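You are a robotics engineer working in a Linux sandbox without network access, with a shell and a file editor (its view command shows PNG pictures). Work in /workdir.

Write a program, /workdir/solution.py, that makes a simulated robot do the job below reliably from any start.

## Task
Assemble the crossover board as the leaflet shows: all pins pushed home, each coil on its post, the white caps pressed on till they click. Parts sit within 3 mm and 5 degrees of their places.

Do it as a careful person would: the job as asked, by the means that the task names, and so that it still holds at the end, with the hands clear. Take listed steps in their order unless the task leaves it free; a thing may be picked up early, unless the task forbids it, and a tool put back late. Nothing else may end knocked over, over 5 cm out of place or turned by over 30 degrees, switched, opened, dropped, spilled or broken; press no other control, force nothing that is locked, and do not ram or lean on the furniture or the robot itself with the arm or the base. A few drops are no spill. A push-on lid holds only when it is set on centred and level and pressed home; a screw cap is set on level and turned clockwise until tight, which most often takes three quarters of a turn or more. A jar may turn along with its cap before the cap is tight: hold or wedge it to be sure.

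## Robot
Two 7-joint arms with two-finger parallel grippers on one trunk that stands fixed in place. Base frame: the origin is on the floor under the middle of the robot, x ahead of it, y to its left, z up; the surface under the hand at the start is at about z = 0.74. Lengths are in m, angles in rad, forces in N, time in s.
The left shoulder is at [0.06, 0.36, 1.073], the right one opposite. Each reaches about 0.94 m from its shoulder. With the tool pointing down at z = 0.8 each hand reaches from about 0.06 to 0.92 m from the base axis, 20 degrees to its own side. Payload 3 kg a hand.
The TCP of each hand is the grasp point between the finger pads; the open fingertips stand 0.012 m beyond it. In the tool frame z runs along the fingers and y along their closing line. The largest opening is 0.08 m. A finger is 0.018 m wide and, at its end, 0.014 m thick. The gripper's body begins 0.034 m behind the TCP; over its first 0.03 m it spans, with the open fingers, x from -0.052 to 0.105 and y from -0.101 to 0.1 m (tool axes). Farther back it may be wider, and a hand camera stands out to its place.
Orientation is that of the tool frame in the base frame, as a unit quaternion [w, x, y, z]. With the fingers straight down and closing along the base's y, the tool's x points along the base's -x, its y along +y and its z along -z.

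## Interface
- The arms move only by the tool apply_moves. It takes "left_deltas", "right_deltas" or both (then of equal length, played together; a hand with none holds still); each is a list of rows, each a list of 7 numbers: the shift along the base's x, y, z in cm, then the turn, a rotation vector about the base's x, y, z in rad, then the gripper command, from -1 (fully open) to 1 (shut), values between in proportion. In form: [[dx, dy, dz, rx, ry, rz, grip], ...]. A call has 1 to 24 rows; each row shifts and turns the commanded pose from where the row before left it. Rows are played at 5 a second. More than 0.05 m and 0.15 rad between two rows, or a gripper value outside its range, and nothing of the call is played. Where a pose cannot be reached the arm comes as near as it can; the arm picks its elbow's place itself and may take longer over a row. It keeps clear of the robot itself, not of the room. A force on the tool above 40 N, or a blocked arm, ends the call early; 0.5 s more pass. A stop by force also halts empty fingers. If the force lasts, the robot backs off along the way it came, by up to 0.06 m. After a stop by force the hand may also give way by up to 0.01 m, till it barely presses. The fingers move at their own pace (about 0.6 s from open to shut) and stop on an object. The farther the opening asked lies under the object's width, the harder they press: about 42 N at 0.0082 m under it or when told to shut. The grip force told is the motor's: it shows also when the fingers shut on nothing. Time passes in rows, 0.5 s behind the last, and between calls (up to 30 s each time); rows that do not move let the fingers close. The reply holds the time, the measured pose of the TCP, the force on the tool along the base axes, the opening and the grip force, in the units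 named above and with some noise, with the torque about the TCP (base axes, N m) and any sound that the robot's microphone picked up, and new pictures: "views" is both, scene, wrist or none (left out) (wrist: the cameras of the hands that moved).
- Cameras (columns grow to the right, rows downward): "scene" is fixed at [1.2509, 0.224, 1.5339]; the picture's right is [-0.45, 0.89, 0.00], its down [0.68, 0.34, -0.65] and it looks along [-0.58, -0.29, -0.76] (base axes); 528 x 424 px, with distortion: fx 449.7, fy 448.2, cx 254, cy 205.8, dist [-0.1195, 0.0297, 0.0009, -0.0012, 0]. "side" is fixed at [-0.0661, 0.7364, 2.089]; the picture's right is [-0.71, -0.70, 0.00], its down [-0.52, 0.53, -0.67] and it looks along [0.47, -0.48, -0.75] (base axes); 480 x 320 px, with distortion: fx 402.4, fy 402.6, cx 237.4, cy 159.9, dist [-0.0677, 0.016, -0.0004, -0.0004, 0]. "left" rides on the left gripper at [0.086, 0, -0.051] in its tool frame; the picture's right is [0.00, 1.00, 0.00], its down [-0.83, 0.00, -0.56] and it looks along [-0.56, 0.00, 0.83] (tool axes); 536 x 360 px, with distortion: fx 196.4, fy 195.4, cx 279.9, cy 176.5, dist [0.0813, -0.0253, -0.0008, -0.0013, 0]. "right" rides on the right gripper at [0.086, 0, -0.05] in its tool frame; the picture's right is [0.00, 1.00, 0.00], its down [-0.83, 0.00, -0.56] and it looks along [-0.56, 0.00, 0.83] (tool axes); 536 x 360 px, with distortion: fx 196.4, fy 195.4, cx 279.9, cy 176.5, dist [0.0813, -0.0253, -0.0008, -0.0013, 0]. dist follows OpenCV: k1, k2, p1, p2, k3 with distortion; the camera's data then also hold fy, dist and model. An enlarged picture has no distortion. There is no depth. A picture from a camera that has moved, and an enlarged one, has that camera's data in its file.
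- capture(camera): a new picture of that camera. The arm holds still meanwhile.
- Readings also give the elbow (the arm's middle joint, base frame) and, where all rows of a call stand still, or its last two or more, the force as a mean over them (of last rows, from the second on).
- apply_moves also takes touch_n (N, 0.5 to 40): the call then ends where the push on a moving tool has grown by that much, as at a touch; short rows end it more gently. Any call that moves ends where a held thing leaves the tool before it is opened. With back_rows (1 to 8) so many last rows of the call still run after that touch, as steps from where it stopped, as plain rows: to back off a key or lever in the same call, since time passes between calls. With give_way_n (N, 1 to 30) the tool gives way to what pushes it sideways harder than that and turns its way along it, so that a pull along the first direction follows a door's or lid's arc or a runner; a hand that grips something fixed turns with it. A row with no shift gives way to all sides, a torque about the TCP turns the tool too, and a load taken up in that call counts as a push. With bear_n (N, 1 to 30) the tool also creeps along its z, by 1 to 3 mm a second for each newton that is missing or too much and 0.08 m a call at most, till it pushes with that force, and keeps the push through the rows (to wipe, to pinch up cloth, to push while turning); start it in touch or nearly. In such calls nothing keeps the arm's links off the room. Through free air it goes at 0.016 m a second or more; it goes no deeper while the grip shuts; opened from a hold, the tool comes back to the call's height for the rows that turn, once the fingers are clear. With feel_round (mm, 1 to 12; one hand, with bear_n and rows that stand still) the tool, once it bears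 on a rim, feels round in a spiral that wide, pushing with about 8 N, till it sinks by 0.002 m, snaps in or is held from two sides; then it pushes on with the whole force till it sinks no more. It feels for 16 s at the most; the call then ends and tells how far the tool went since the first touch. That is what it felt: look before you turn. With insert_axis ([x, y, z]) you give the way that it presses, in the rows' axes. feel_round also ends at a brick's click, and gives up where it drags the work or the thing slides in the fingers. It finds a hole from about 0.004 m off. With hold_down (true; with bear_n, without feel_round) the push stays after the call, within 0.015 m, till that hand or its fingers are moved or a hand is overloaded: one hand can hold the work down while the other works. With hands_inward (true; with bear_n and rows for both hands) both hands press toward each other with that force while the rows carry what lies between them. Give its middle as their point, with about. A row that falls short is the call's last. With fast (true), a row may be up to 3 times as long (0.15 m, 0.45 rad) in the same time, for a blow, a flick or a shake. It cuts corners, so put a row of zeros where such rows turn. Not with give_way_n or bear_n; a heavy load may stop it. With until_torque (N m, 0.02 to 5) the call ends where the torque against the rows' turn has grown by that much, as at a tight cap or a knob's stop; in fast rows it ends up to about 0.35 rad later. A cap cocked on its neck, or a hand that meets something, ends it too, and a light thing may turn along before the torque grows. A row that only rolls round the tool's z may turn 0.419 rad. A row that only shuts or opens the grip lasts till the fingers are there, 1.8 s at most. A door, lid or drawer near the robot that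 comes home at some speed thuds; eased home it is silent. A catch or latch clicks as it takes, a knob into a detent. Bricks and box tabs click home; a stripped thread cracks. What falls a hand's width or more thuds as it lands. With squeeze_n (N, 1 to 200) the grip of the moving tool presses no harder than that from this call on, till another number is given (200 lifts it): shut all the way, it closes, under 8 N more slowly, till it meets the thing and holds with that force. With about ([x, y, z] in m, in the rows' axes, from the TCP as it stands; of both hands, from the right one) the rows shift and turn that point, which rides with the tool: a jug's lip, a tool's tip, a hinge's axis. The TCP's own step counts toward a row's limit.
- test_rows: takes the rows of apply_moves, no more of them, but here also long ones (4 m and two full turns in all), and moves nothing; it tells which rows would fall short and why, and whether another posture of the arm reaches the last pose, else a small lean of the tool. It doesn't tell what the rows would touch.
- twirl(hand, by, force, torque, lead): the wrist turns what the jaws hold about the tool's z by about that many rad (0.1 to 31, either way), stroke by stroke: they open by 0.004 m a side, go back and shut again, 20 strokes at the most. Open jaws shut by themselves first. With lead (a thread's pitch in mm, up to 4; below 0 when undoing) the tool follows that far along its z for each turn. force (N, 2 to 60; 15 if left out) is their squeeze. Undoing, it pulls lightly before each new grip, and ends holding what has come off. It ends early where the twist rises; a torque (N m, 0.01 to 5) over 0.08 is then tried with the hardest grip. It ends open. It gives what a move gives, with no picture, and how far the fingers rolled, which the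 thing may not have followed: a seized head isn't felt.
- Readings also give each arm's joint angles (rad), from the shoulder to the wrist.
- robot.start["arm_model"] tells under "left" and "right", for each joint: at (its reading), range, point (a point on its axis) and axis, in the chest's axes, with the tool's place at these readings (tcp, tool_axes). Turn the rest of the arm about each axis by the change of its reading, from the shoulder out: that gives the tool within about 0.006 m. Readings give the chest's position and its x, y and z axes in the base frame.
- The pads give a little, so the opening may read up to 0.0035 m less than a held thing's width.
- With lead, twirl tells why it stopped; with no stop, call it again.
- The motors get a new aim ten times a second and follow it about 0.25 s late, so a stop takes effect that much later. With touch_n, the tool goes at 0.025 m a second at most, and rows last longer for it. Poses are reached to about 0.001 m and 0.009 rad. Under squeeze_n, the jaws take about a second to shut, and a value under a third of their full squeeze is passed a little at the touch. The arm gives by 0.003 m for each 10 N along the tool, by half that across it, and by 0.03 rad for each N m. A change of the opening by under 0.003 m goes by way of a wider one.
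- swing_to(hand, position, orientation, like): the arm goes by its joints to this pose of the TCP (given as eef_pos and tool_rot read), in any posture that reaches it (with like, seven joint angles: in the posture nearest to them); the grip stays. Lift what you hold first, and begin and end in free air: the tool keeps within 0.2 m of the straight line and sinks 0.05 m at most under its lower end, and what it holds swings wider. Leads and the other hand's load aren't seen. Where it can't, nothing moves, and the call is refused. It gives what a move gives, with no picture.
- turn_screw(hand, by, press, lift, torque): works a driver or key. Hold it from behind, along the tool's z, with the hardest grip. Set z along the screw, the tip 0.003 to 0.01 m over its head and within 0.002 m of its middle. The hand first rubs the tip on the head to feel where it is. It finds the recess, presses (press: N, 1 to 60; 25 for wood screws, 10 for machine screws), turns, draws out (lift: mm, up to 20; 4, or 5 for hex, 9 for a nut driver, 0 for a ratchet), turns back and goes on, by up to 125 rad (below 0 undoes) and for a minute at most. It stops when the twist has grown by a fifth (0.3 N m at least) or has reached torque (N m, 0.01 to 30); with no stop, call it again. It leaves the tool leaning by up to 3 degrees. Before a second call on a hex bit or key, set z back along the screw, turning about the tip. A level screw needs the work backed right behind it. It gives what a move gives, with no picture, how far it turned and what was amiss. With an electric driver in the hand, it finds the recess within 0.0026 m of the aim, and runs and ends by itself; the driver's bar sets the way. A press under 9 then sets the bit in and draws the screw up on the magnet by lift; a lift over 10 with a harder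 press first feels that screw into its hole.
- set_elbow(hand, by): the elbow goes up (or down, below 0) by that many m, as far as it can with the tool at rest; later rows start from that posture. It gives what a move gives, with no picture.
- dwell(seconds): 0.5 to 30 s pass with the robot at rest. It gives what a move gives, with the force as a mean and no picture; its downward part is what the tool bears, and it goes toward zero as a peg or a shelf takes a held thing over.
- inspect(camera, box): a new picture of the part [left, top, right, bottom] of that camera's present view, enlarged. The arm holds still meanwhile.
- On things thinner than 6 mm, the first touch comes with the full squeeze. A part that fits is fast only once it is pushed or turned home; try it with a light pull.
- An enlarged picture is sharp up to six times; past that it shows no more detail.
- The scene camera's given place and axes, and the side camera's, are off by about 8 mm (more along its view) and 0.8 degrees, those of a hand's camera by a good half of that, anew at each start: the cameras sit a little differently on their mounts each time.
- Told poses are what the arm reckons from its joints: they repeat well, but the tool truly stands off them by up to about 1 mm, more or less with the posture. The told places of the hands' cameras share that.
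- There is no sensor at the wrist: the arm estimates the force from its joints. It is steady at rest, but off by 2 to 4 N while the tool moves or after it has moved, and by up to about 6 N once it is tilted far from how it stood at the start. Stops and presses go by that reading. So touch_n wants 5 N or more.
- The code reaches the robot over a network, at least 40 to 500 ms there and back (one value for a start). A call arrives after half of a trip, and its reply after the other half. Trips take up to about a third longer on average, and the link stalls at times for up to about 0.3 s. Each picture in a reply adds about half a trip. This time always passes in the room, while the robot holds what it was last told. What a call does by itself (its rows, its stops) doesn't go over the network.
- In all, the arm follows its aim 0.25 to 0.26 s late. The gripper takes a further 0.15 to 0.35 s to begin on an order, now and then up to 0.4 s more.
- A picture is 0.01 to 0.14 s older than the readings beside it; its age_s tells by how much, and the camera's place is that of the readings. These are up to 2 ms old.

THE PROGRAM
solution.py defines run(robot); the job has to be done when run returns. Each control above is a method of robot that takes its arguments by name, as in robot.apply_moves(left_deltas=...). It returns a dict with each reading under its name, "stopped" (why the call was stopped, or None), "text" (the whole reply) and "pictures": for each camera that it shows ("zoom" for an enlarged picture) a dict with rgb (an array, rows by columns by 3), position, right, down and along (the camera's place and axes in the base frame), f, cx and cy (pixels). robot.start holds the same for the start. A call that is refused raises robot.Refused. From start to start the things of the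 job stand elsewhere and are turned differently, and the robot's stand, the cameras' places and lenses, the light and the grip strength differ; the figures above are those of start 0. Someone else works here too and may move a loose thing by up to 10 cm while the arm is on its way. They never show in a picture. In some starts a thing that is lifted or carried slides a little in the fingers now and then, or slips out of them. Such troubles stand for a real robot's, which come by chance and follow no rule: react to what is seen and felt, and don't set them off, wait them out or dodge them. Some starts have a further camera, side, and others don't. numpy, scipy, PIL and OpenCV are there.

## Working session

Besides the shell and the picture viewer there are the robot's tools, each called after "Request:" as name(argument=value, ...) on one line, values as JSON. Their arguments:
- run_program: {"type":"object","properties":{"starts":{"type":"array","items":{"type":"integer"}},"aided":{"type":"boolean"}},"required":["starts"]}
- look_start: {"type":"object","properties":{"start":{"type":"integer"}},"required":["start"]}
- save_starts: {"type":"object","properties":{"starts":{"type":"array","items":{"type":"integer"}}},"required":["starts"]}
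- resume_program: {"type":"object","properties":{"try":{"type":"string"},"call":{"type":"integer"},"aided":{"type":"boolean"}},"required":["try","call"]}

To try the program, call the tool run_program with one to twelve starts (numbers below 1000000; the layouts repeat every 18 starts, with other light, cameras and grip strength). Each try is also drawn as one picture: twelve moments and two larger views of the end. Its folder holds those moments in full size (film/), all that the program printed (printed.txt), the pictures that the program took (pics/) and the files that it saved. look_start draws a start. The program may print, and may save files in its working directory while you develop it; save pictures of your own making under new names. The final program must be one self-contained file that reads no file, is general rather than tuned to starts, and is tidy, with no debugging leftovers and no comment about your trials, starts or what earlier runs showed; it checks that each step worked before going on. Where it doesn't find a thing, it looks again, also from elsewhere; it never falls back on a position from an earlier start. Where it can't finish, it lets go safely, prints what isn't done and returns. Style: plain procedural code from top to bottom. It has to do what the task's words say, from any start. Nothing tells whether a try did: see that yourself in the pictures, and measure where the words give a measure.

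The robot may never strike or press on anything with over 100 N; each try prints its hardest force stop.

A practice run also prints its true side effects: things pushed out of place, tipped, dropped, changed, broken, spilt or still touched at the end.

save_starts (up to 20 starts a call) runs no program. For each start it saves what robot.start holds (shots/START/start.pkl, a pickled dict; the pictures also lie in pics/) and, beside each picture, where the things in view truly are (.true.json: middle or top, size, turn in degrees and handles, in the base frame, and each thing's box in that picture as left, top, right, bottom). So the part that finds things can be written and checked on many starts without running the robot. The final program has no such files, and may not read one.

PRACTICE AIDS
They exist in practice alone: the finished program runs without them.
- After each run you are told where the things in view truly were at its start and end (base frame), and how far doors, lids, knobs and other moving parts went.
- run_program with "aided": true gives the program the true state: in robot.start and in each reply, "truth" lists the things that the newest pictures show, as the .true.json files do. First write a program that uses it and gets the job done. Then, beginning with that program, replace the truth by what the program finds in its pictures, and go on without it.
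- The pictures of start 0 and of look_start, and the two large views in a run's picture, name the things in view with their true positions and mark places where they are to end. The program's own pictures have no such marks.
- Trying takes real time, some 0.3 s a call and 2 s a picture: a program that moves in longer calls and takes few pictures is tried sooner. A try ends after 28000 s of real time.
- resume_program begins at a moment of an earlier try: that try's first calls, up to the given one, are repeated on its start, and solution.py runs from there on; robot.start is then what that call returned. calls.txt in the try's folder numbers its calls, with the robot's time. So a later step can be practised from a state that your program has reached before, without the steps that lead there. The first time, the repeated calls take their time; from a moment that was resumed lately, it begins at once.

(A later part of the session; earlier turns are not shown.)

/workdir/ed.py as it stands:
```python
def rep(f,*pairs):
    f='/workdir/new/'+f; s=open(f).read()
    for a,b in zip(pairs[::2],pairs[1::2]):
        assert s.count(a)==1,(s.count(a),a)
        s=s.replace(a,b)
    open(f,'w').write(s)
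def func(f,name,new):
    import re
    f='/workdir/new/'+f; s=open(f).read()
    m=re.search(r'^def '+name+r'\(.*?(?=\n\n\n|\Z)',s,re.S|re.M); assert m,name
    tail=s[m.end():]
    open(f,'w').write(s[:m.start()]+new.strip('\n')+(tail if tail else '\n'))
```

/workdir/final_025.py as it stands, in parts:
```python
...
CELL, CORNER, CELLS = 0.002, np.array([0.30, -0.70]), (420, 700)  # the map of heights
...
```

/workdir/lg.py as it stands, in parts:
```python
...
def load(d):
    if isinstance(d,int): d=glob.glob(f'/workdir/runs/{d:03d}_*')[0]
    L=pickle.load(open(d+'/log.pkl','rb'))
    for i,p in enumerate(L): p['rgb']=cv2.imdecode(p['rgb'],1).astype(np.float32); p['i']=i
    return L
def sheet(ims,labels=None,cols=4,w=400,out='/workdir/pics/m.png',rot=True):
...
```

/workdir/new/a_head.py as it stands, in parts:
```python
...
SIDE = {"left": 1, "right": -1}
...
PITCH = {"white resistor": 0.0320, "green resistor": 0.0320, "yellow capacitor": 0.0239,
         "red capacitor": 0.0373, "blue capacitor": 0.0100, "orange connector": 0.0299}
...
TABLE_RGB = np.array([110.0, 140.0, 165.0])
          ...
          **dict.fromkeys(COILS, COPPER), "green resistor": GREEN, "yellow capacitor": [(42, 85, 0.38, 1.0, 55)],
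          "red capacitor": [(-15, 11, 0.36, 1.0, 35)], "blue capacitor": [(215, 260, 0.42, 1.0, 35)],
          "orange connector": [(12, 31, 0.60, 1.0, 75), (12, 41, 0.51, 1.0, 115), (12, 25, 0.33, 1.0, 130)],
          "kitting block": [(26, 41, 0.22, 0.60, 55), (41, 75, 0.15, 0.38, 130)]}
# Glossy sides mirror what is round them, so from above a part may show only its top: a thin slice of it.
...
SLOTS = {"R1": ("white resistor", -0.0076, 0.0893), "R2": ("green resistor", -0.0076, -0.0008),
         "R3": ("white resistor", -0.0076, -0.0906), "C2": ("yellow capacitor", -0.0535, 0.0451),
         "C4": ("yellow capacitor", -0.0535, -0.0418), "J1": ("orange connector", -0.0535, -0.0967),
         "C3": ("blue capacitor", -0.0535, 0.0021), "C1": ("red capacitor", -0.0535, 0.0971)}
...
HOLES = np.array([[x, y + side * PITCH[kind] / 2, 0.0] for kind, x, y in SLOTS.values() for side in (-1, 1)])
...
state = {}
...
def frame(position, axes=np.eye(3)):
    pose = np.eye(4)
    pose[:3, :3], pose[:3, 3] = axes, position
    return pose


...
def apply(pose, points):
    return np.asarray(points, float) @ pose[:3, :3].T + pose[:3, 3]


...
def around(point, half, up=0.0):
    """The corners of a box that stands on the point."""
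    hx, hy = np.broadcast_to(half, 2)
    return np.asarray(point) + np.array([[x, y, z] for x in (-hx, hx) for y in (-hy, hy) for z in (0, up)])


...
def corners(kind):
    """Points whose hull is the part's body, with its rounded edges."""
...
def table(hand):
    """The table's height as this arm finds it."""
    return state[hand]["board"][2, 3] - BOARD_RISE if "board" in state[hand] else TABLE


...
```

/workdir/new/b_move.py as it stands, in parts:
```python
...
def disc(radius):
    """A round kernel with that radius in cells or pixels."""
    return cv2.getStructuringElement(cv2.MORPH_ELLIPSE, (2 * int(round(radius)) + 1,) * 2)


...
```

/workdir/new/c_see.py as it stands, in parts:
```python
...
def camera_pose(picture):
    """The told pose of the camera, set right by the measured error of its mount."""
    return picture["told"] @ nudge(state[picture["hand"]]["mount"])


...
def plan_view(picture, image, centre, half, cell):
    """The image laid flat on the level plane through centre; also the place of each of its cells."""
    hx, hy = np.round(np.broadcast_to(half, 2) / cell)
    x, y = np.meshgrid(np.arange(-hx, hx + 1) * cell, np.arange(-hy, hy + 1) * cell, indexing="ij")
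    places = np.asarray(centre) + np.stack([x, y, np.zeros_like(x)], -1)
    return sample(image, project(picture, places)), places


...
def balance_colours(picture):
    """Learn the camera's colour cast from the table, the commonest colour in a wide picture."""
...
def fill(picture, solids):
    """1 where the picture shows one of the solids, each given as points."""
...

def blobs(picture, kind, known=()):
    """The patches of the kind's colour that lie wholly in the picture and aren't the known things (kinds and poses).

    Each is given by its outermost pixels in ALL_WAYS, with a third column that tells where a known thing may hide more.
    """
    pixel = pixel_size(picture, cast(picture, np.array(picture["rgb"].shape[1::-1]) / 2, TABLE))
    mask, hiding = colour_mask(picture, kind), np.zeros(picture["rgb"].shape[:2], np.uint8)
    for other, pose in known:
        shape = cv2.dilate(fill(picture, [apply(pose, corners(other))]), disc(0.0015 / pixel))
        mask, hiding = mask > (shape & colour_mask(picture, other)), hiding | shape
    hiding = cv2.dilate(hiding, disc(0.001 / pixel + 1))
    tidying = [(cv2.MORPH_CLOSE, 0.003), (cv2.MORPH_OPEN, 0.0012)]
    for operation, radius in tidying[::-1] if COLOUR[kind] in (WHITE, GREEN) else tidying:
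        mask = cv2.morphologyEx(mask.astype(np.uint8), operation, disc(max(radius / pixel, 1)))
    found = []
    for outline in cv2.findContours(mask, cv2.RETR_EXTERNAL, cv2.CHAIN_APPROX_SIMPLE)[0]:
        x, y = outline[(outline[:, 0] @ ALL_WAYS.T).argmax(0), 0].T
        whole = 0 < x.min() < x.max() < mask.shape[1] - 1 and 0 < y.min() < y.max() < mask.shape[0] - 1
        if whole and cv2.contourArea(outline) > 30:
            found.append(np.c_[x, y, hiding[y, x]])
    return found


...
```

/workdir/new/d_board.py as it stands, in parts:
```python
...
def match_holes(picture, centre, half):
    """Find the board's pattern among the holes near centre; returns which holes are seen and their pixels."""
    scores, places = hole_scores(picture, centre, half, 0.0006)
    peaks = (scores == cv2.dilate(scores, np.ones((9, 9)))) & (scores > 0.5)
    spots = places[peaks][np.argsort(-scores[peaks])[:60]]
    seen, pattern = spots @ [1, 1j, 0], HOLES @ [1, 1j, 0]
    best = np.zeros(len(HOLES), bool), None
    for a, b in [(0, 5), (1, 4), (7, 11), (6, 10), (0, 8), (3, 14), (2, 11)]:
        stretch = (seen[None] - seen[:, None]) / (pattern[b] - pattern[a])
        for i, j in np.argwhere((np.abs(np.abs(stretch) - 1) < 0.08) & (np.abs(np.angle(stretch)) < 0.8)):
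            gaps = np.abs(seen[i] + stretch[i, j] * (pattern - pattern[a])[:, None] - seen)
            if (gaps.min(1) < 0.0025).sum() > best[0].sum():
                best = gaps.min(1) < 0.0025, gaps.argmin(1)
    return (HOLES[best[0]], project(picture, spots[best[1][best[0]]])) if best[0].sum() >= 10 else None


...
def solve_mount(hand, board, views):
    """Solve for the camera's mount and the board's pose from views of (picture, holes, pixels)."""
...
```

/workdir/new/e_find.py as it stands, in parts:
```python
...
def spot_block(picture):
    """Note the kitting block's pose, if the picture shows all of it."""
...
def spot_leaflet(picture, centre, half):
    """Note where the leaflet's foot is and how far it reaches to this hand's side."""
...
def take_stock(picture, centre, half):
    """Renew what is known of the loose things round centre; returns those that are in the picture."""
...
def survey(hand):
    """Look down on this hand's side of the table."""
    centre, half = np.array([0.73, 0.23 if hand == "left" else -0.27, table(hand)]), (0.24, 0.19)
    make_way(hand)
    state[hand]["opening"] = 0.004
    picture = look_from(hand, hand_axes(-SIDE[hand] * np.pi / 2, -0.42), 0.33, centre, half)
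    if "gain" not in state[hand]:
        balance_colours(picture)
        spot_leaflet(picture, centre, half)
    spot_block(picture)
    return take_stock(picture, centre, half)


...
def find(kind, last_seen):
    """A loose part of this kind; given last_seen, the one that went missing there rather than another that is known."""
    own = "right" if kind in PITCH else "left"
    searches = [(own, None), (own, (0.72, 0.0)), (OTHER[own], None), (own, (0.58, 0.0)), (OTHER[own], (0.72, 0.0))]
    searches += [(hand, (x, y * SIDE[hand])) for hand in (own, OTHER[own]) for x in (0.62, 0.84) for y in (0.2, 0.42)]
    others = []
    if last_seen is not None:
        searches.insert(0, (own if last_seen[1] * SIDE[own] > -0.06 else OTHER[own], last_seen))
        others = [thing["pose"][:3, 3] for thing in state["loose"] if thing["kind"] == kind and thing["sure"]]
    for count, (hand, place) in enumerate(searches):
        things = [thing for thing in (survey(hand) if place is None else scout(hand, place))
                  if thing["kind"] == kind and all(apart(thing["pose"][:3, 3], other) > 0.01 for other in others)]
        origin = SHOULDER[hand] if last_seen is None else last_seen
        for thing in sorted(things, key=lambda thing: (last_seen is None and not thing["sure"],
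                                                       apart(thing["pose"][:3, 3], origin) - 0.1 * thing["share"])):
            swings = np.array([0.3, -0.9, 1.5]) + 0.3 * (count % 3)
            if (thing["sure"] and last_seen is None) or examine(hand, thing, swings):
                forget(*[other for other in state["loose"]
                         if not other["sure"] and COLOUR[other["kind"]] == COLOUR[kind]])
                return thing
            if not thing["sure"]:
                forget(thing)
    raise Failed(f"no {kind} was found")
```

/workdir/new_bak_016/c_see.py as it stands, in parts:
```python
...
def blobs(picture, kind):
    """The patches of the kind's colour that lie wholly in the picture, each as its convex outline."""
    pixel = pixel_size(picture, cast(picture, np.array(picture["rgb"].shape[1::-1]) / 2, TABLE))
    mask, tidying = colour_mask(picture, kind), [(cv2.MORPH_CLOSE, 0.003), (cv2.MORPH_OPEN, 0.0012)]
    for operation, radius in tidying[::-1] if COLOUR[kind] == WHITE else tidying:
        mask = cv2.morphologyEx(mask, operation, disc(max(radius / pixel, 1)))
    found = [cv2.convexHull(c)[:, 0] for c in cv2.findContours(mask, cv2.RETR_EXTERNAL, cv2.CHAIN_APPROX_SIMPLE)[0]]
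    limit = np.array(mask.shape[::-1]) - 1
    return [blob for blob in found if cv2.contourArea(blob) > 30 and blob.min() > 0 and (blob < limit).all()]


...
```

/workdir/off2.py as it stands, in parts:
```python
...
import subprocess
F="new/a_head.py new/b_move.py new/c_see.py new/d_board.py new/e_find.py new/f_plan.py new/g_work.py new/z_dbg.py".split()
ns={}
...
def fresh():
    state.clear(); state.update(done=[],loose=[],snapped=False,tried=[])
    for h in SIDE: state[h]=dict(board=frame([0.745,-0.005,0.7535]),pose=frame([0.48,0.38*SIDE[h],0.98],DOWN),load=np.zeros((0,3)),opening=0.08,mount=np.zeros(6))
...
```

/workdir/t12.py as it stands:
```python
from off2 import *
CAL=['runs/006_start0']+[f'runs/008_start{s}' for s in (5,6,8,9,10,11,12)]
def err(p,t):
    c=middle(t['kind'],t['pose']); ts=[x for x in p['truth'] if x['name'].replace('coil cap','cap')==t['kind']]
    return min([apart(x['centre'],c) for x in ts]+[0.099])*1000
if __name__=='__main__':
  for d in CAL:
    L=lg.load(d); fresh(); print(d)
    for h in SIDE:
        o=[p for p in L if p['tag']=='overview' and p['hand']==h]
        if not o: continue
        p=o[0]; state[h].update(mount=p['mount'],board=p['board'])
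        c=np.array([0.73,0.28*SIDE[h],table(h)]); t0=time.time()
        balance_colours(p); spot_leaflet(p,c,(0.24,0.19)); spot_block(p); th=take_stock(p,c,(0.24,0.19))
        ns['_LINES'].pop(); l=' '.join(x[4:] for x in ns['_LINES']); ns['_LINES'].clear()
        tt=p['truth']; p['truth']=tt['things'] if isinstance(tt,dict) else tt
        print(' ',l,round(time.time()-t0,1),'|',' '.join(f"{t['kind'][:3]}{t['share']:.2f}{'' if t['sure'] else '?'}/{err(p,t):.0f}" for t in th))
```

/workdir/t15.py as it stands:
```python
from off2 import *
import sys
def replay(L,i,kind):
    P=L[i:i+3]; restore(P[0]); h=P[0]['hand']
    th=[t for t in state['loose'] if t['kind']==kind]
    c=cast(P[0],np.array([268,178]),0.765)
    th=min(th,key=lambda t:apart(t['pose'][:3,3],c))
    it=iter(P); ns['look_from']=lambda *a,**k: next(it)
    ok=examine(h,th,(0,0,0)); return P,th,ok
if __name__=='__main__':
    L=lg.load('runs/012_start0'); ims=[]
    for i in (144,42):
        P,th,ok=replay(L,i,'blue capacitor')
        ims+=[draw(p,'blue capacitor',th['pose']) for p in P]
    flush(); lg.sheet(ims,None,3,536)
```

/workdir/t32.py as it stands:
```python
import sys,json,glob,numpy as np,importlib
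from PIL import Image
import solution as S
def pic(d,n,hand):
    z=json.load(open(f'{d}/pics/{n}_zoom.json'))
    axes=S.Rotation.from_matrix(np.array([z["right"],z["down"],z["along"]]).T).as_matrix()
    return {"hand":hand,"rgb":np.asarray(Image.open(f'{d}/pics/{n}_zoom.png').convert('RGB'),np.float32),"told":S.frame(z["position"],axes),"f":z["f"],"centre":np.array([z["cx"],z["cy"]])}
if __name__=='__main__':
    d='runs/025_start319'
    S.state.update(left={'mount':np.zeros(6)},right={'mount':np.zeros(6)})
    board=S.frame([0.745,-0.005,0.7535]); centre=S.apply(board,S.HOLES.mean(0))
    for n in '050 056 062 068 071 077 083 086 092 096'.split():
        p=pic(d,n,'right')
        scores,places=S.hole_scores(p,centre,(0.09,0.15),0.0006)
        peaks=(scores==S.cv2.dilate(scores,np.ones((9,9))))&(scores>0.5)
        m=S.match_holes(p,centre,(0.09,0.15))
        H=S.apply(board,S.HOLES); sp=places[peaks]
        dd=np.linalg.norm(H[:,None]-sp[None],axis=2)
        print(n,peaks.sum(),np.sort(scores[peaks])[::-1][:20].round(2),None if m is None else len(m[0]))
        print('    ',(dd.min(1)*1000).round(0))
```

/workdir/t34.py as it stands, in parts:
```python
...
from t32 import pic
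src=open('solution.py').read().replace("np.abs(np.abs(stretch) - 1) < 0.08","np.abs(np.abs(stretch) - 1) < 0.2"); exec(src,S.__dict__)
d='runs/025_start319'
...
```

```bash
cd /workdir && python3 t16.py survey '022s*' '023s*' '018s*' > /tmp/before_survey.txt 2>&1 & 
cd /workdir && python3 t16.py hold '023s*' '018s*' > /tmp/before_hold.txt 2>&1; wait; cd /workdir; python3 t16.py examine '023s*' > /tmp/before_ex.txt 2>&1; tail -12 /tmp/before_survey.txt; tail -12 /tmp/before_hold.txt; grep -c . /tmp/before_ex.txt
```

```text
runs/018_start242 92 cap 0.56 90
runs/023_start252 41 orange connector 0.61 99
large coil        149 min [1.   0.36] median [1.  1.5] max [ 1. 99.]
medium coil       77 min [1.   0.16] median [1.   1.62] max [ 1. 99.]
cap               665 min [0.9  0.06] median [1.   1.69] max [ 1. 99.]
small coil        113 min [0.92 0.27] median [1.   1.41] max [ 1. 99.]
white resistor    145 min [0.96 0.06] median [1.   1.84] max [ 1. 99.]
green resistor    73 min [0.94 0.29] median [0.99 1.79] max [ 1. 99.]
red capacitor     296 min [0.73 0.12] median [0.99 1.71] max [ 1. 99.]
yellow capacitor  327 min [0.87 0.14] median [1.   1.93] max [ 1. 99.]
blue capacitor    256 min [0.76 0.03] median [0.98 1.32] max [ 1. 99.]
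orange connector  219 min [0.84 0.16] median [0.93 1.75] max [ 1. 99.]
runs/023_start251 [0] hold p90 [-0.   0.1  1.6] 0.0deg q0.59 gap0.0446 err=[0.5 0.1 2.4] true yaw 144.0 tilt 0
runs/023_start252 [0] hold p22 [-0.  -0.1 -2.5] 0.0deg q0.73 gap0.0101 err=[-0.1  2.  -0.4] true yaw -90.0 tilt 2
white resistor    81 min [ 0.39 -7.37 -1.12 -3.06] median [0.86 0.09 0.55 0.27] max [0.98 2.36 3.07 7.86]
green resistor    30 min [ 0.84 -1.01 -1.5  -0.97] median [ 0.99  0.32  0.67 -0.09] max [1.   2.14 2.58 1.67]
yellow capacitor  69 min [ 0.66 -1.11 -1.49 -2.91] median [ 1.    0.29  0.58 -0.02] max [1.   2.26 2.39 1.61]
orange connector  41 min [ 0.52 -2.38 -0.91 -3.16] median [0.97 0.28 0.63 0.07] max [1.   1.49 2.08 1.48]
blue capacitor    61 min [ 0.49 -4.04 -1.53 -2.1 ] median [0.84 0.28 0.17 0.33] max [1.   2.05 2.02 3.67]
red capacitor     42 min [ 0.6  -1.36 -1.4  -1.15] median [0.97 0.3  0.47 0.26] max [1.   2.49 2.31 2.67]
medium coil       23 min [ 0.56 -2.21 -2.63 -0.86] median [ 0.8  -0.38  0.69  0.17] max [0.99 1.75 2.4  2.44]
large coil        23 min [ 0.46 -1.68 -2.6  -1.26] median [ 0.66  0.16 -0.83  0.16] max [0.84 1.85 0.49 1.47]
cap               82 min [ 0.32 -1.63 -2.68 -2.66] median [ 0.82  0.35 -0.55  0.18] max [0.99 2.23 2.46 1.86]
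small coil        22 min [ 0.58 -1.4  -2.62 -1.51] median [ 0.86  0.31 -0.9   0.43] max [0.92 2.21 0.88 1.67]
142
```

Request:
save_starts(starts=[400,401,402,403,404,405,406,407,408,409,410,411,412,413,414,415,416,417,418,419])

```text
shots/400: start.pkl, pics/000_scene.true.json, pics/000_right.true.json, pics/000_left.true.json, pics/000_side.true.json
shots/401: start.pkl, pics/000_scene.true.json, pics/000_right.true.json, pics/000_left.true.json, pics/000_side.true.json
shots/402: start.pkl, pics/000_scene.true.json, pics/000_right.true.json, pics/000_left.true.json, pics/000_side.true.json
shots/403: start.pkl, pics/000_scene.true.json, pics/000_right.true.json, pics/000_left.true.json, pics/000_side.true.json
shots/404: start.pkl, pics/000_scene.true.json, pics/000_right.true.json, pics/000_left.true.json, pics/000_side.true.json
shots/405: start.pkl, pics/000_scene.true.json, pics/000_right.true.json, pics/000_left.true.json, pics/000_side.true.json
shots/406: start.pkl, pics/000_scene.true.json, pics/000_right.true.json, pics/000_left.true.json, pics/000_side.true.json
shots/407: start.pkl, pics/000_scene.true.json, pics/000_right.true.json, pics/000_left.true.json, pics/000_side.true.json
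shots/408: start.pkl, pics/000_scene.true.json, pics/000_right.true.json, pics/000_left.true.json, pics/000_side.true.json
shots/409: start.pkl, pics/000_scene.true.json, pics/000_right.true.json, pics/000_left.true.json, pics/000_side.true.json
shots/410: start.pkl, pics/000_scene.true.json, pics/000_right.true.json, pics/000_left.true.json, pics/000_side.true.json
shots/411: start.pkl, pics/000_scene.true.json, pics/000_right.true.json, pics/000_left.true.json, pics/000_side.true.json
shots/412: start.pkl, pics/000_scene.true.json, pics/000_right.true.json, pics/000_left.true.json, pics/000_side.true.json
shots/413: start.pkl, pics/000_scene.true.json, pics/000_right.true.json, pics/000_left.true.json, pics/000_side.true.json
shots/414: start.pkl, pics/000_scene.true.json, pics/000_right.true.json, pics/000_left.true.json, pics/000_side.true.json
shots/415: start.pkl, pics/000_scene.true.json, pics/000_right.true.json, pics/000_left.true.json, pics/000_side.true.json
shots/416: start.pkl, pics/000_scene.true.json, pics/000_right.true.json, pics/000_left.true.json, pics/000_side.true.json
shots/417: start.pkl, pics/000_scene.true.json, pics/000_right.true.json, pics/000_left.true.json, pics/000_side.true.json
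shots/418: start.pkl, pics/000_scene.true.json, pics/000_right.true.json, pics/000_left.true.json, pics/000_side.true.json
shots/419: start.pkl, pics/000_scene.true.json, pics/000_right.true.json, pics/000_left.true.json, pics/000_side.true.json
```

```bash
cd /workdir && python3 - <<'E'
from ed import *
rep('d_board.py',"np.abs(np.abs(stretch) - 1) < 0.08","np.abs(np.abs(stretch) - 1) < 0.2")
rep('a_head.py','''          "red capacitor": [(-15, 11, 0.36, 1.0, 35)], "blue capacitor": [(215, 260, 0.42, 1.0, 35)],
''','''          "red capacitor": [(-15, 11, 0.36, 1.0, 35)],
          "blue capacitor": [(215, 260, 0.42, 1.0, 35), (219, 260, 0.33, 1.0, 35), (224, 300, 0.25, 1.0, 35)],
''')
rep('c_see.py','''    tidying = [(cv2.MORPH_CLOSE''','''    mask = mask.astype(np.uint8)
    if kind == "blue capacitor":              # it may show no more than a thin ring round its silver top
        for outline in outlines(mask):
            cv2.fillConvexPoly(mask, cv2.convexHull(outline), 1)
    tidying = [(cv2.MORPH_CLOSE''',
'cv2.morphologyEx(mask.astype(np.uint8), operation','cv2.morphologyEx(mask, operation',
'for outline in cv2.findContours(mask, cv2.RETR_EXTERNAL, cv2.CHAIN_APPROX_SIMPLE)[0]:','for outline in outlines(mask):',
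'def blobs(picture','''def outlines(mask):
    return cv2.findContours(mask, cv2.RETR_EXTERNAL, cv2.CHAIN_APPROX_SIMPLE)[0]


def blobs(picture''')
rep('e_find.py','''    others = []
    if last_seen is not None:''','''    others = []
    if kind in PITCH and "block" in state:
        searches.insert(1, (own, state["block"][:2, 3]))
    if last_seen is not None:''')
E
cat > t36.py <<'E'
# first surveys of any run from its pics/ folder, under degradations: which parts are not found for sure
from off2 import *
import sys,collections,re,os
from t32 import pic
WANT={'left':['large coil','medium coil','small coil']+['cap']*3,'right':[k for k,_,_ in SLOTS.values()]}
def first_surveys(d):
    c=f'/tmp/fs_{os.path.basename(d)}.pkl'
    if os.path.exists(c): return pickle.load(open(c,'rb'))
    fresh(); names=sorted(os.path.basename(f).split('_')[0] for f in glob.glob(d+'/pics/*_zoom.png')); names.sort(key=int)
    out={}; k=1; board=frame([0.745,-0.005,0.7535]); centre=apply(board,HOLES.mean(0))
    for h in SIDE:
        views=[]
        while k<len(names):
            p=pic(d,names[k],h); k+=1
            if abs(camera_pose(p)[1,3])>0.2 and camera_pose(p)[2,3]>1.0: break
            m=match_holes(p,centre,(0.09,0.15)); views+=[(p,*m)] if m else []
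        else: continue
        if len(views)<4: continue
        b,miss=solve_mount(h,board,views); out[h]=(names[k-1],b,state[h]['mount'].copy(),[len(v[1]) for v in views])
    pickle.dump(out,open(c,'wb')); return out
rng=np.random.default_rng(0)
def desat(a,k): g=a.mean(2,keepdims=True); return g+(a-g)*k
MODS={'same':lambda a:a,'blur':lambda a:cv2.GaussianBlur(a,(0,0),1.2),'dark':lambda a:a*0.7+rng.normal(0,2.5,a.shape),'bright':lambda a:a*1.2,
      'warm':lambda a:a*[1.08,1,0.9],'cold':lambda a:a*[0.92,1,1.1],'gam+':lambda a:255*(a/255)**0.87,'gam-':lambda a:255*(a/255)**1.15}
if __name__=='__main__':
  tot=collections.Counter(); n=0
  for d in sorted(sum([glob.glob('runs/'+a.replace('s','_start')) for a in sys.argv[2:]],[])):
    res=[]
    for h,(name,b,mount,cnt) in first_surveys(d).items():
        n+=1
        for mod in (MODS if sys.argv[1]=='all' else sys.argv[1].split(',')):
            fresh(); state[h].update(board=b,mount=mount); p=pic(d,name,h); p['rgb']=np.clip(MODS[mod](p['rgb']),0,255).astype(np.float32)
            c=np.array([0.73,0.23 if h=="left" else -0.27,table(h)])
            balance_colours(p); spot_leaflet(p,c,(0.24,0.19)); spot_block(p)
            ts=take_stock(p,c,(0.24,0.19)); got=collections.Counter(t['kind'] for t in ts if t['sure']); want=collections.Counter(WANT[h])
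            if got!=want or (h=='right' and 'block' not in state):
                tot[mod]+=1
                res.append(f"{h[0]}:{mod} "+' '.join(['-'+x[:6] for x in (want-got).elements()]+['+'+x[:6] for x in (got-want).elements()])+('' if h=='left' or 'block' in state else ' NOBLOCK'))
    if res: print(d[5:],res,flush=True)
  print(n,tot)
E
(python3 t36.py all '025s*' '021s*' '022s*' > /tmp/a.txt 2>&1 &  python3 t36.py all '023s*' '018s*' > /tmp/b.txt 2>&1; wait); cat /tmp/a.txt /tmp/b.txt
```

```text
022_start305 ['r:bright -blue c']
022_start306 ['r:dark -white  -white ', 'r:bright -orange +yellow', 'r:warm -white  -white  -green  -yellow -yellow -orange -blue c -red ca NOBLOCK', 'r:cold -white  -white ', 'r:gam+ -orange']
022_start308 ['r:gam- -orange']
022_start309 ['r:gam- -orange']
022_start312 ['r:gam- -orange']
025_start314 ['r:gam- -orange']
025_start321 ['r:warm -white  -white  -green  -yellow -yellow -orange -blue c -red ca NOBLOCK']
025_start325 ['r:bright -orange']
51 Counter({'gam-': 4, 'bright': 3, 'warm': 2, 'dark': 1, 'cold': 1, 'gam+': 1})
numpy/_core/fromnumeric.py:3860: RuntimeWarning: Mean of empty slice.
  return _methods._mean(a, axis=axis, dtype=dtype,
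numpy/_core/_methods.py:136: RuntimeWarning: invalid value encountered in divide
  ret = um.true_divide(
018_start238 ['l:warm -large  -medium -small  -cap -cap -cap']
018_start240 ['l:warm -large  -medium -small  -cap -cap -cap', 'r:warm -white  -white  -green  -yellow -yellow -orange -blue c -red ca NOBLOCK']
018_start242 ['r:bright -orange', 'r:cold -blue c', 'r:gam+ -blue c']
023_start245 ['r:warm -white  -white  -green  -yellow -yellow -orange -blue c -red ca NOBLOCK']
023_start254 ['l:warm -large  -medium -small  -cap -cap -cap']
023_start255 ['r:gam+ +white ']
48 Counter({'warm': 5, 'gam+': 2, 'bright': 1, 'cold': 1})
```

Request:
save_starts(starts=[420,421,422,423,424,425,426,427,428,429,430,431,432,433,434,435,436,437,438,439])

```text
shots/420: start.pkl, pics/000_scene.true.json, pics/000_right.true.json, pics/000_left.true.json, pics/000_side.true.json
shots/421: start.pkl, pics/000_scene.true.json, pics/000_right.true.json, pics/000_left.true.json, pics/000_side.true.json
shots/422: start.pkl, pics/000_scene.true.json, pics/000_right.true.json, pics/000_left.true.json, pics/000_side.true.json
shots/423: start.pkl, pics/000_scene.true.json, pics/000_right.true.json, pics/000_left.true.json, pics/000_side.true.json
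shots/424: start.pkl, pics/000_scene.true.json, pics/000_right.true.json, pics/000_left.true.json, pics/000_side.true.json
shots/425: start.pkl, pics/000_scene.true.json, pics/000_right.true.json, pics/000_left.true.json, pics/000_side.true.json
shots/426: start.pkl, pics/000_scene.true.json, pics/000_right.true.json, pics/000_left.true.json, pics/000_side.true.json
shots/427: start.pkl, pics/000_scene.true.json, pics/000_right.true.json, pics/000_left.true.json, pics/000_side.true.json
shots/428: start.pkl, pics/000_scene.true.json, pics/000_right.true.json, pics/000_left.true.json, pics/000_side.true.json
shots/429: start.pkl, pics/000_scene.true.json, pics/000_right.true.json, pics/000_left.true.json, pics/000_side.true.json
shots/430: start.pkl, pics/000_scene.true.json, pics/000_right.true.json, pics/000_left.true.json, pics/000_side.true.json
shots/431: start.pkl, pics/000_scene.true.json, pics/000_right.true.json, pics/000_left.true.json, pics/000_side.true.json
shots/432: start.pkl, pics/000_scene.true.json, pics/000_right.true.json, pics/000_left.true.json, pics/000_side.true.json
shots/433: start.pkl, pics/000_scene.true.json, pics/000_right.true.json, pics/000_left.true.json, pics/000_side.true.json
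shots/434: start.pkl, pics/000_scene.true.json, pics/000_right.true.json, pics/000_left.true.json, pics/000_side.true.json
shots/435: start.pkl, pics/000_scene.true.json, pics/000_right.true.json, pics/000_left.true.json, pics/000_side.true.json
shots/436: start.pkl, pics/000_scene.true.json, pics/000_right.true.json, pics/000_left.true.json, pics/000_side.true.json
shots/437: start.pkl, pics/000_scene.true.json, pics/000_right.true.json, pics/000_left.true.json, pics/000_side.true.json
shots/438: start.pkl, pics/000_scene.true.json, pics/000_right.true.json, pics/000_left.true.json, pics/000_side.true.json
shots/439: start.pkl, pics/000_scene.true.json, pics/000_right.true.json, pics/000_left.true.json, pics/000_side.true.json
```

```bash
cd /workdir && cat > t37.py <<'E'
# real spread of table tint, wood and orange colours in first surveys
from t36 import *
rows=[]
for d in sorted(sum([glob.glob(f'runs/{r}_*') for r in ('013','016','017','018','021','022','023','025')],[])):
    try: fs=first_surveys(d)
    except Exception as e: continue
    for h,(name,b,mount,cnt) in fs.items():
        fresh(); state[h].update(board=b,mount=mount); p=pic(d,name,h); c=np.array([0.73,0.23 if h=="left" else -0.27,table(h)])
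        balance_colours(p); t=TABLE_RGB/state[h]['gain']; r=[np.log(t[0]/t[1]),np.log(t[2]/t[1]),t[1]]+[np.nan]*8
        if h=='right':
            spot_leaflet(p,c,(0.24,0.19)); spot_block(p); ts=take_stock(p,c,(0.24,0.19)); hue,s,v=p['hsv']
            if 'block' in state:
                m=fill(p,[apply(state['block'],around([0,0,0.016],(0.07,0.095)))])>cv2.dilate(fill(p,[apply(t['pose'],corners(t['kind'])) for t in ts]),disc(5)); m&=v>115
                r[3:7]=[np.median(hue[m]),np.median(s[m]),np.percentile(s[m],97),np.median(v[m])]
            for t in ts:
                if t['kind']=='orange connector' and t['sure']:
                    m=cv2.erode(fill(p,[apply(t['pose'],corners(t['kind']))]),disc(1))>0
                    r[7:11]=[np.median(hue[m]),np.median(s[m]),np.percentile(s[m],80),t['share']]
        rows.append(r+[*(mount*1000),min(cnt)])
a=np.array(rows); print(len(a))
for i,n in enumerate('tintR tintB G woodH woodS woodS97 woodV orH orS orS80 orShare mx my mz rx ry rz minholes'.split()):
    x=a[:,i][~np.isnan(a[:,i])]; print(f'{n:8s}',len(x),'mean %.3f sd %.3f'%(x.mean(),x.std()),np.percentile(x,[0,5,50,95,100]).round(3))
E
python3 t37.py 2>&1 | tail -20
```

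```text
163
tintR    163 mean -0.166 sd 0.035 [-0.288 -0.21  -0.165 -0.112  0.   ]
tintB    163 mean 0.103 sd 0.032 [-0.006  0.057  0.102  0.154  0.196]
G        163 mean 150.669 sd 16.446 [ 95.  129.1 151.  178.  193. ]
woodH    81 mean 33.838 sd 1.081 [31.113 31.996 33.879 35.384 35.846]
woodS    81 mean 0.397 sd 0.014 [0.364 0.371 0.398 0.42  0.431]
woodS97  81 mean 0.450 sd 0.014 [0.418 0.426 0.451 0.471 0.489]
woodV    81 mean 148.848 sd 13.334 [131.374 132.045 143.457 170.062 172.85 ]
orH      81 mean 28.173 sd 2.026 [25.207 25.588 27.815 31.296 37.986]
orS      81 mean 0.643 sd 0.044 [0.516 0.567 0.655 0.698 0.71 ]
orS80    81 mean 0.697 sd 0.042 [0.565 0.619 0.707 0.748 0.767]
orShare  81 mean 0.929 sd 0.031 [0.844 0.867 0.933 0.978 0.989]
mx       163 mean -0.246 sd 2.690 [-7.371 -4.275 -0.309  4.216  7.769]
my       163 mean 0.167 sd 2.856 [-9.016 -4.261  0.333  4.545  6.934]
mz       163 mean -0.478 sd 5.157 [-15.939  -9.397  -0.463   8.143  14.059]
rx       163 mean -2.299 sd 5.577 [-18.598 -11.09   -2.274   7.062  18.788]
ry       163 mean 1.201 sd 5.768 [-14.22   -9.594   1.457   9.627  16.57 ]
rz       163 mean 0.049 sd 6.606 [-23.501 -11.388  -0.327  10.873  19.097]
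minholes 163 mean 14.546 sd 0.728 [12. 14. 15. 16. 16.]
```

```bash
cd /workdir && python3 - <<'E'
from ed import *
func('c_see.py','balance_colours','''
def balance_colours(picture, centre, half):
    """Learn the camera's colour cast from the table, the commonest colour round centre."""
    pixels = plan_view(picture, picture["rgb"], centre, half, CELL)[0].reshape(-1, 3) + 1
    tint = np.log(pixels[:, [0, 2]] / pixels[:, 1:2])
    counts, reds, blues = np.histogram2d(*tint.T, bins=50, range=[(-0.7, 0.3), (-0.3, 0.7)])
    i, j = np.unravel_index(cv2.blur(counts, (3, 3)).argmax(), counts.shape)
    of_table = np.abs(tint - [reds[i] + 0.01, blues[j] + 0.01]).max(1) < 0.05
    state[picture["hand"]]["gain"] = (TABLE_RGB / np.median(pixels[of_table], axis=0)).astype(np.float32)
''')
rep('e_find.py','balance_colours(picture)','balance_colours(picture, centre, half)')
E
cat > t38.py <<'E'
from t36 import *
old={}; exec(open('final_025.py').read(),old); old['state']=state
ims=[];lab=[];D=[]
for d in sorted(sum([glob.glob(f'runs/{r}_*') for r in ('013','016','017','018','021','022','023','025')],[])):
    try: fs=first_surveys(d)
    except Exception as e: continue
    for h,(name,b,mount,cnt) in fs.items():
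        fresh(); state[h].update(board=b,mount=mount); p=pic(d,name,h); c=np.array([0.73,0.23 if h=="left" else -0.27,table(h)])
        old['balance_colours'](p); g0=TABLE_RGB/state[h]['gain']; balance_colours(p,c,(0.24,0.19)); g1=TABLE_RGB/state[h]['gain']
        D.append(np.r_[np.log(g1[[0,2]]/g1[1])-np.log(g0[[0,2]]/g0[1]),g1[1]/g0[1]])
        if np.abs(D[-1][:2]).max()>0.03 or g1[1]<115 or d.endswith('306') and h=='right': print(d,h,name,g0.round(),g1.round()); ims.append(p['rgb']); lab.append(d+h)
D=np.array(D); print(np.percentile(D,[1,50,99],axis=0).round(3)); lg.sheet(ims,lab,3,520)
E
python3 t38.py 2>&1 | tail
```

```text
runs/022_start306 right 084 [158. 158. 160.] [155. 157. 159.]
runs/025_start314 right 084 [ 80.  95. 106.] [ 77.  92. 103.]
[[-0.014 -0.01   0.949]
 [-0.    -0.001  1.   ]
 [ 0.013  0.005  1.01 ]]
```

View /workdir/pics/m.png

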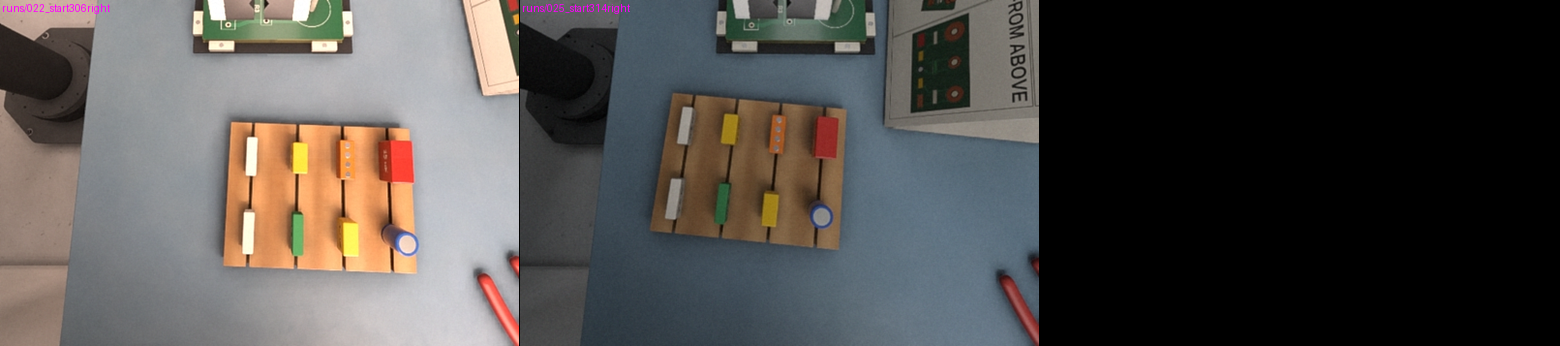

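Request:
save_starts(starts=[440,441,442,443,444,445,446,447,448,449,450,451,452,453,454,455,456,457,458,459])

```text
shots/440: start.pkl, pics/000_scene.true.json, pics/000_right.true.json, pics/000_left.true.json, pics/000_side.true.json
shots/441: start.pkl, pics/000_scene.true.json, pics/000_right.true.json, pics/000_left.true.json, pics/000_side.true.json
shots/442: start.pkl, pics/000_scene.true.json, pics/000_right.true.json, pics/000_left.true.json, pics/000_side.true.json
shots/443: start.pkl, pics/000_scene.true.json, pics/000_right.true.json, pics/000_left.true.json, pics/000_side.true.json
shots/444: start.pkl, pics/000_scene.true.json, pics/000_right.true.json, pics/000_left.true.json, pics/000_side.true.json
shots/445: start.pkl, pics/000_scene.true.json, pics/000_right.true.json, pics/000_left.true.json, pics/000_side.true.json
shots/446: start.pkl, pics/000_scene.true.json, pics/000_right.true.json, pics/000_left.true.json, pics/000_side.true.json
shots/447: start.pkl, pics/000_scene.true.json, pics/000_right.true.json, pics/000_left.true.json, pics/000_side.true.json
shots/448: start.pkl, pics/000_scene.true.json, pics/000_right.true.json, pics/000_left.true.json, pics/000_side.true.json
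shots/449: start.pkl, pics/000_scene.true.json, pics/000_right.true.json, pics/000_left.true.json, pics/000_side.true.json
shots/450: start.pkl, pics/000_scene.true.json, pics/000_right.true.json, pics/000_left.true.json, pics/000_side.true.json
shots/451: start.pkl, pics/000_scene.true.json, pics/000_right.true.json, pics/000_left.true.json, pics/000_side.true.json
shots/452: start.pkl, pics/000_scene.true.json, pics/000_right.true.json, pics/000_left.true.json, pics/000_side.true.json
shots/453: start.pkl, pics/000_scene.true.json, pics/000_right.true.json, pics/000_left.true.json, pics/000_side.true.json
shots/454: start.pkl, pics/000_scene.true.json, pics/000_right.true.json, pics/000_left.true.json, pics/000_side.true.json
shots/455: start.pkl, pics/000_scene.true.json, pics/000_right.true.json, pics/000_left.true.json, pics/000_side.true.json
shots/456: start.pkl, pics/000_scene.true.json, pics/000_right.true.json, pics/000_left.true.json, pics/000_side.true.json
shots/457: start.pkl, pics/000_scene.true.json, pics/000_right.true.json, pics/000_left.true.json, pics/000_side.true.json
shots/458: start.pkl, pics/000_scene.true.json, pics/000_right.true.json, pics/000_left.true.json, pics/000_side.true.json
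shots/459: start.pkl, pics/000_scene.true.json, pics/000_right.true.json, pics/000_left.true.json, pics/000_side.true.json
```

Request:
save_starts(starts=[460,461,462,463,464,465,466,467,468,469,470,471,472,473,474,475,476,477,478,479])

```text
shots/460: start.pkl, pics/000_scene.true.json, pics/000_right.true.json, pics/000_left.true.json, pics/000_side.true.json
shots/461: start.pkl, pics/000_scene.true.json, pics/000_right.true.json, pics/000_left.true.json, pics/000_side.true.json
shots/462: start.pkl, pics/000_scene.true.json, pics/000_right.true.json, pics/000_left.true.json, pics/000_side.true.json
shots/463: start.pkl, pics/000_scene.true.json, pics/000_right.true.json, pics/000_left.true.json, pics/000_side.true.json
shots/464: start.pkl, pics/000_scene.true.json, pics/000_right.true.json, pics/000_left.true.json, pics/000_side.true.json
shots/465: start.pkl, pics/000_scene.true.json, pics/000_right.true.json, pics/000_left.true.json, pics/000_side.true.json
shots/466: start.pkl, pics/000_scene.true.json, pics/000_right.true.json, pics/000_left.true.json, pics/000_side.true.json
shots/467: start.pkl, pics/000_scene.true.json, pics/000_right.true.json, pics/000_left.true.json, pics/000_side.true.json
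shots/468: start.pkl, pics/000_scene.true.json, pics/000_right.true.json, pics/000_left.true.json, pics/000_side.true.json
shots/469: start.pkl, pics/000_scene.true.json, pics/000_right.true.json, pics/000_left.true.json, pics/000_side.true.json
shots/470: start.pkl, pics/000_scene.true.json, pics/000_right.true.json, pics/000_left.true.json, pics/000_side.true.json
shots/471: start.pkl, pics/000_scene.true.json, pics/000_right.true.json, pics/000_left.true.json, pics/000_side.true.json
shots/472: start.pkl, pics/000_scene.true.json, pics/000_right.true.json, pics/000_left.true.json, pics/000_side.true.json
shots/473: start.pkl, pics/000_scene.true.json, pics/000_right.true.json, pics/000_left.true.json, pics/000_side.true.json
shots/474: start.pkl, pics/000_scene.true.json, pics/000_right.true.json, pics/000_left.true.json, pics/000_side.true.json
shots/475: start.pkl, pics/000_scene.true.json, pics/000_right.true.json, pics/000_left.true.json, pics/000_side.true.json
shots/476: start.pkl, pics/000_scene.true.json, pics/000_right.true.json, pics/000_left.true.json, pics/000_side.true.json
shots/477: start.pkl, pics/000_scene.true.json, pics/000_right.true.json, pics/000_left.true.json, pics/000_side.true.json
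shots/478: start.pkl, pics/000_scene.true.json, pics/000_right.true.json, pics/000_left.true.json, pics/000_side.true.json
shots/479: start.pkl, pics/000_scene.true.json, pics/000_right.true.json, pics/000_left.true.json, pics/000_side.true.json
```

Request:
save_starts(starts=[480,481,482,483,484,485,486,487,488,489,490,491,492,493,494,495,496,497,498,499])

```text
shots/480: start.pkl, pics/000_scene.true.json, pics/000_right.true.json, pics/000_left.true.json, pics/000_side.true.json
shots/481: start.pkl, pics/000_scene.true.json, pics/000_right.true.json, pics/000_left.true.json, pics/000_side.true.json
shots/482: start.pkl, pics/000_scene.true.json, pics/000_right.true.json, pics/000_left.true.json, pics/000_side.true.json
shots/483: start.pkl, pics/000_scene.true.json, pics/000_right.true.json, pics/000_left.true.json, pics/000_side.true.json
shots/484: start.pkl, pics/000_scene.true.json, pics/000_right.true.json, pics/000_left.true.json, pics/000_side.true.json
shots/485: start.pkl, pics/000_scene.true.json, pics/000_right.true.json, pics/000_left.true.json, pics/000_side.true.json
shots/486: start.pkl, pics/000_scene.true.json, pics/000_right.true.json, pics/000_left.true.json, pics/000_side.true.json
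shots/487: start.pkl, pics/000_scene.true.json, pics/000_right.true.json, pics/000_left.true.json, pics/000_side.true.json
shots/488: start.pkl, pics/000_scene.true.json, pics/000_right.true.json, pics/000_left.true.json, pics/000_side.true.json
shots/489: start.pkl, pics/000_scene.true.json, pics/000_right.true.json, pics/000_left.true.json, pics/000_side.true.json
shots/490: start.pkl, pics/000_scene.true.json, pics/000_right.true.json, pics/000_left.true.json, pics/000_side.true.json
shots/491: start.pkl, pics/000_scene.true.json, pics/000_right.true.json, pics/000_left.true.json, pics/000_side.true.json
shots/492: start.pkl, pics/000_scene.true.json, pics/000_right.true.json, pics/000_left.true.json, pics/000_side.true.json
shots/493: start.pkl, pics/000_scene.true.json, pics/000_right.true.json, pics/000_left.true.json, pics/000_side.true.json
shots/494: start.pkl, pics/000_scene.true.json, pics/000_right.true.json, pics/000_left.true.json, pics/000_side.true.json
shots/495: start.pkl, pics/000_scene.true.json, pics/000_right.true.json, pics/000_left.true.json, pics/000_side.true.json
shots/496: start.pkl, pics/000_scene.true.json, pics/000_right.true.json, pics/000_left.true.json, pics/000_side.true.json
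shots/497: start.pkl, pics/000_scene.true.json, pics/000_right.true.json, pics/000_left.true.json, pics/000_side.true.json
shots/498: start.pkl, pics/000_scene.true.json, pics/000_right.true.json, pics/000_left.true.json, pics/000_side.true.json
shots/499: start.pkl, pics/000_scene.true.json, pics/000_right.true.json, pics/000_left.true.json, pics/000_side.true.json
```

Request:
save_starts(starts=[500,501,502,503,504,505,506,507,508,509,510,511,512,513,514,515,516,517,518,519])

```text
shots/500: start.pkl, pics/000_scene.true.json, pics/000_right.true.json, pics/000_left.true.json, pics/000_side.true.json
shots/501: start.pkl, pics/000_scene.true.json, pics/000_right.true.json, pics/000_left.true.json, pics/000_side.true.json
shots/502: start.pkl, pics/000_scene.true.json, pics/000_right.true.json, pics/000_left.true.json, pics/000_side.true.json
shots/503: start.pkl, pics/000_scene.true.json, pics/000_right.true.json, pics/000_left.true.json, pics/000_side.true.json
shots/504: start.pkl, pics/000_scene.true.json, pics/000_right.true.json, pics/000_left.true.json, pics/000_side.true.json
shots/505: start.pkl, pics/000_scene.true.json, pics/000_right.true.json, pics/000_left.true.json, pics/000_side.true.json
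shots/506: start.pkl, pics/000_scene.true.json, pics/000_right.true.json, pics/000_left.true.json, pics/000_side.true.json
shots/507: start.pkl, pics/000_scene.true.json, pics/000_right.true.json, pics/000_left.true.json, pics/000_side.true.json
shots/508: start.pkl, pics/000_scene.true.json, pics/000_right.true.json, pics/000_left.true.json, pics/000_side.true.json
shots/509: start.pkl, pics/000_scene.true.json, pics/000_right.true.json, pics/000_left.true.json, pics/000_side.true.json
shots/510: start.pkl, pics/000_scene.true.json, pics/000_right.true.json, pics/000_left.true.json, pics/000_side.true.json
shots/511: start.pkl, pics/000_scene.true.json, pics/000_right.true.json, pics/000_left.true.json, pics/000_side.true.json
shots/512: start.pkl, pics/000_scene.true.json, pics/000_right.true.json, pics/000_left.true.json, pics/000_side.true.json
shots/513: start.pkl, pics/000_scene.true.json, pics/000_right.true.json, pics/000_left.true.json, pics/000_side.true.json
shots/514: start.pkl, pics/000_scene.true.json, pics/000_right.true.json, pics/000_left.true.json, pics/000_side.true.json
shots/515: start.pkl, pics/000_scene.true.json, pics/000_right.true.json, pics/000_left.true.json, pics/000_side.true.json
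shots/516: start.pkl, pics/000_scene.true.json, pics/000_right.true.json, pics/000_left.true.json, pics/000_side.true.json
shots/517: start.pkl, pics/000_scene.true.json, pics/000_right.true.json, pics/000_left.true.json, pics/000_side.true.json
shots/518: start.pkl, pics/000_scene.true.json, pics/000_right.true.json, pics/000_left.true.json, pics/000_side.true.json
shots/519: start.pkl, pics/000_scene.true.json, pics/000_right.true.json, pics/000_left.true.json, pics/000_side.true.json
```

Request:
save_starts(starts=[520,521,522,523,524,525,526,527,528,529,530,531,532,533,534,535,536,537,538,539])

```text
shots/520: start.pkl, pics/000_scene.true.json, pics/000_right.true.json, pics/000_left.true.json, pics/000_side.true.json
shots/521: start.pkl, pics/000_scene.true.json, pics/000_right.true.json, pics/000_left.true.json, pics/000_side.true.json
shots/522: start.pkl, pics/000_scene.true.json, pics/000_right.true.json, pics/000_left.true.json, pics/000_side.true.json
shots/523: start.pkl, pics/000_scene.true.json, pics/000_right.true.json, pics/000_left.true.json, pics/000_side.true.json
shots/524: start.pkl, pics/000_scene.true.json, pics/000_right.true.json, pics/000_left.true.json, pics/000_side.true.json
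shots/525: start.pkl, pics/000_scene.true.json, pics/000_right.true.json, pics/000_left.true.json, pics/000_side.true.json
shots/526: start.pkl, pics/000_scene.true.json, pics/000_right.true.json, pics/000_left.true.json, pics/000_side.true.json
shots/527: start.pkl, pics/000_scene.true.json, pics/000_right.true.json, pics/000_left.true.json, pics/000_side.true.json
shots/528: start.pkl, pics/000_scene.true.json, pics/000_right.true.json, pics/000_left.true.json, pics/000_side.true.json
shots/529: start.pkl, pics/000_scene.true.json, pics/000_right.true.json, pics/000_left.true.json, pics/000_side.true.json
shots/530: start.pkl, pics/000_scene.true.json, pics/000_right.true.json, pics/000_left.true.json, pics/000_side.true.json
shots/531: start.pkl, pics/000_scene.true.json, pics/000_right.true.json, pics/000_left.true.json, pics/000_side.true.json
shots/532: start.pkl, pics/000_scene.true.json, pics/000_right.true.json, pics/000_left.true.json, pics/000_side.true.json
shots/533: start.pkl, pics/000_scene.true.json, pics/000_right.true.json, pics/000_left.true.json, pics/000_side.true.json
shots/534: start.pkl, pics/000_scene.true.json, pics/000_right.true.json, pics/000_left.true.json, pics/000_side.true.json
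shots/535: start.pkl, pics/000_scene.true.json, pics/000_right.true.json, pics/000_left.true.json, pics/000_side.true.json
shots/536: start.pkl, pics/000_scene.true.json, pics/000_right.true.json, pics/000_left.true.json, pics/000_side.true.json
shots/537: start.pkl, pics/000_scene.true.json, pics/000_right.true.json, pics/000_left.true.json, pics/000_side.true.json
shots/538: start.pkl, pics/000_scene.true.json, pics/000_right.true.json, pics/000_left.true.json, pics/000_side.true.json
shots/539: start.pkl, pics/000_scene.true.json, pics/000_right.true.json, pics/000_left.true.json, pics/000_side.true.json
```

Request:
save_starts(starts=[540,541,542,543,544,545,546,547,548,549,550,551,552,553,554,555,556,557,558,559])

```text
shots/540: start.pkl, pics/000_scene.true.json, pics/000_right.true.json, pics/000_left.true.json, pics/000_side.true.json
shots/541: start.pkl, pics/000_scene.true.json, pics/000_right.true.json, pics/000_left.true.json, pics/000_side.true.json
shots/542: start.pkl, pics/000_scene.true.json, pics/000_right.true.json, pics/000_left.true.json, pics/000_side.true.json
shots/543: start.pkl, pics/000_scene.true.json, pics/000_right.true.json, pics/000_left.true.json, pics/000_side.true.json
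shots/544: start.pkl, pics/000_scene.true.json, pics/000_right.true.json, pics/000_left.true.json, pics/000_side.true.json
shots/545: start.pkl, pics/000_scene.true.json, pics/000_right.true.json, pics/000_left.true.json, pics/000_side.true.json
shots/546: start.pkl, pics/000_scene.true.json, pics/000_right.true.json, pics/000_left.true.json, pics/000_side.true.json
shots/547: start.pkl, pics/000_scene.true.json, pics/000_right.true.json, pics/000_left.true.json, pics/000_side.true.json
shots/548: start.pkl, pics/000_scene.true.json, pics/000_right.true.json, pics/000_left.true.json, pics/000_side.true.json
shots/549: start.pkl, pics/000_scene.true.json, pics/000_right.true.json, pics/000_left.true.json, pics/000_side.true.json
shots/550: start.pkl, pics/000_scene.true.json, pics/000_right.true.json, pics/000_left.true.json, pics/000_side.true.json
shots/551: start.pkl, pics/000_scene.true.json, pics/000_right.true.json, pics/000_left.true.json, pics/000_side.true.json
shots/552: start.pkl, pics/000_scene.true.json, pics/000_right.true.json, pics/000_left.true.json, pics/000_side.true.json
shots/553: start.pkl, pics/000_scene.true.json, pics/000_right.true.json, pics/000_left.true.json, pics/000_side.true.json
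shots/554: start.pkl, pics/000_scene.true.json, pics/000_right.true.json, pics/000_left.true.json, pics/000_side.true.json
shots/555: start.pkl, pics/000_scene.true.json, pics/000_right.true.json, pics/000_left.true.json, pics/000_side.true.json
shots/556: start.pkl, pics/000_scene.true.json, pics/000_right.true.json, pics/000_left.true.json, pics/000_side.true.json
shots/557: start.pkl, pics/000_scene.true.json, pics/000_right.true.json, pics/000_left.true.json, pics/000_side.true.json
shots/558: start.pkl, pics/000_scene.true.json, pics/000_right.true.json, pics/000_left.true.json, pics/000_side.true.json
shots/559: start.pkl, pics/000_scene.true.json, pics/000_right.true.json, pics/000_left.true.json, pics/000_side.true.json
```

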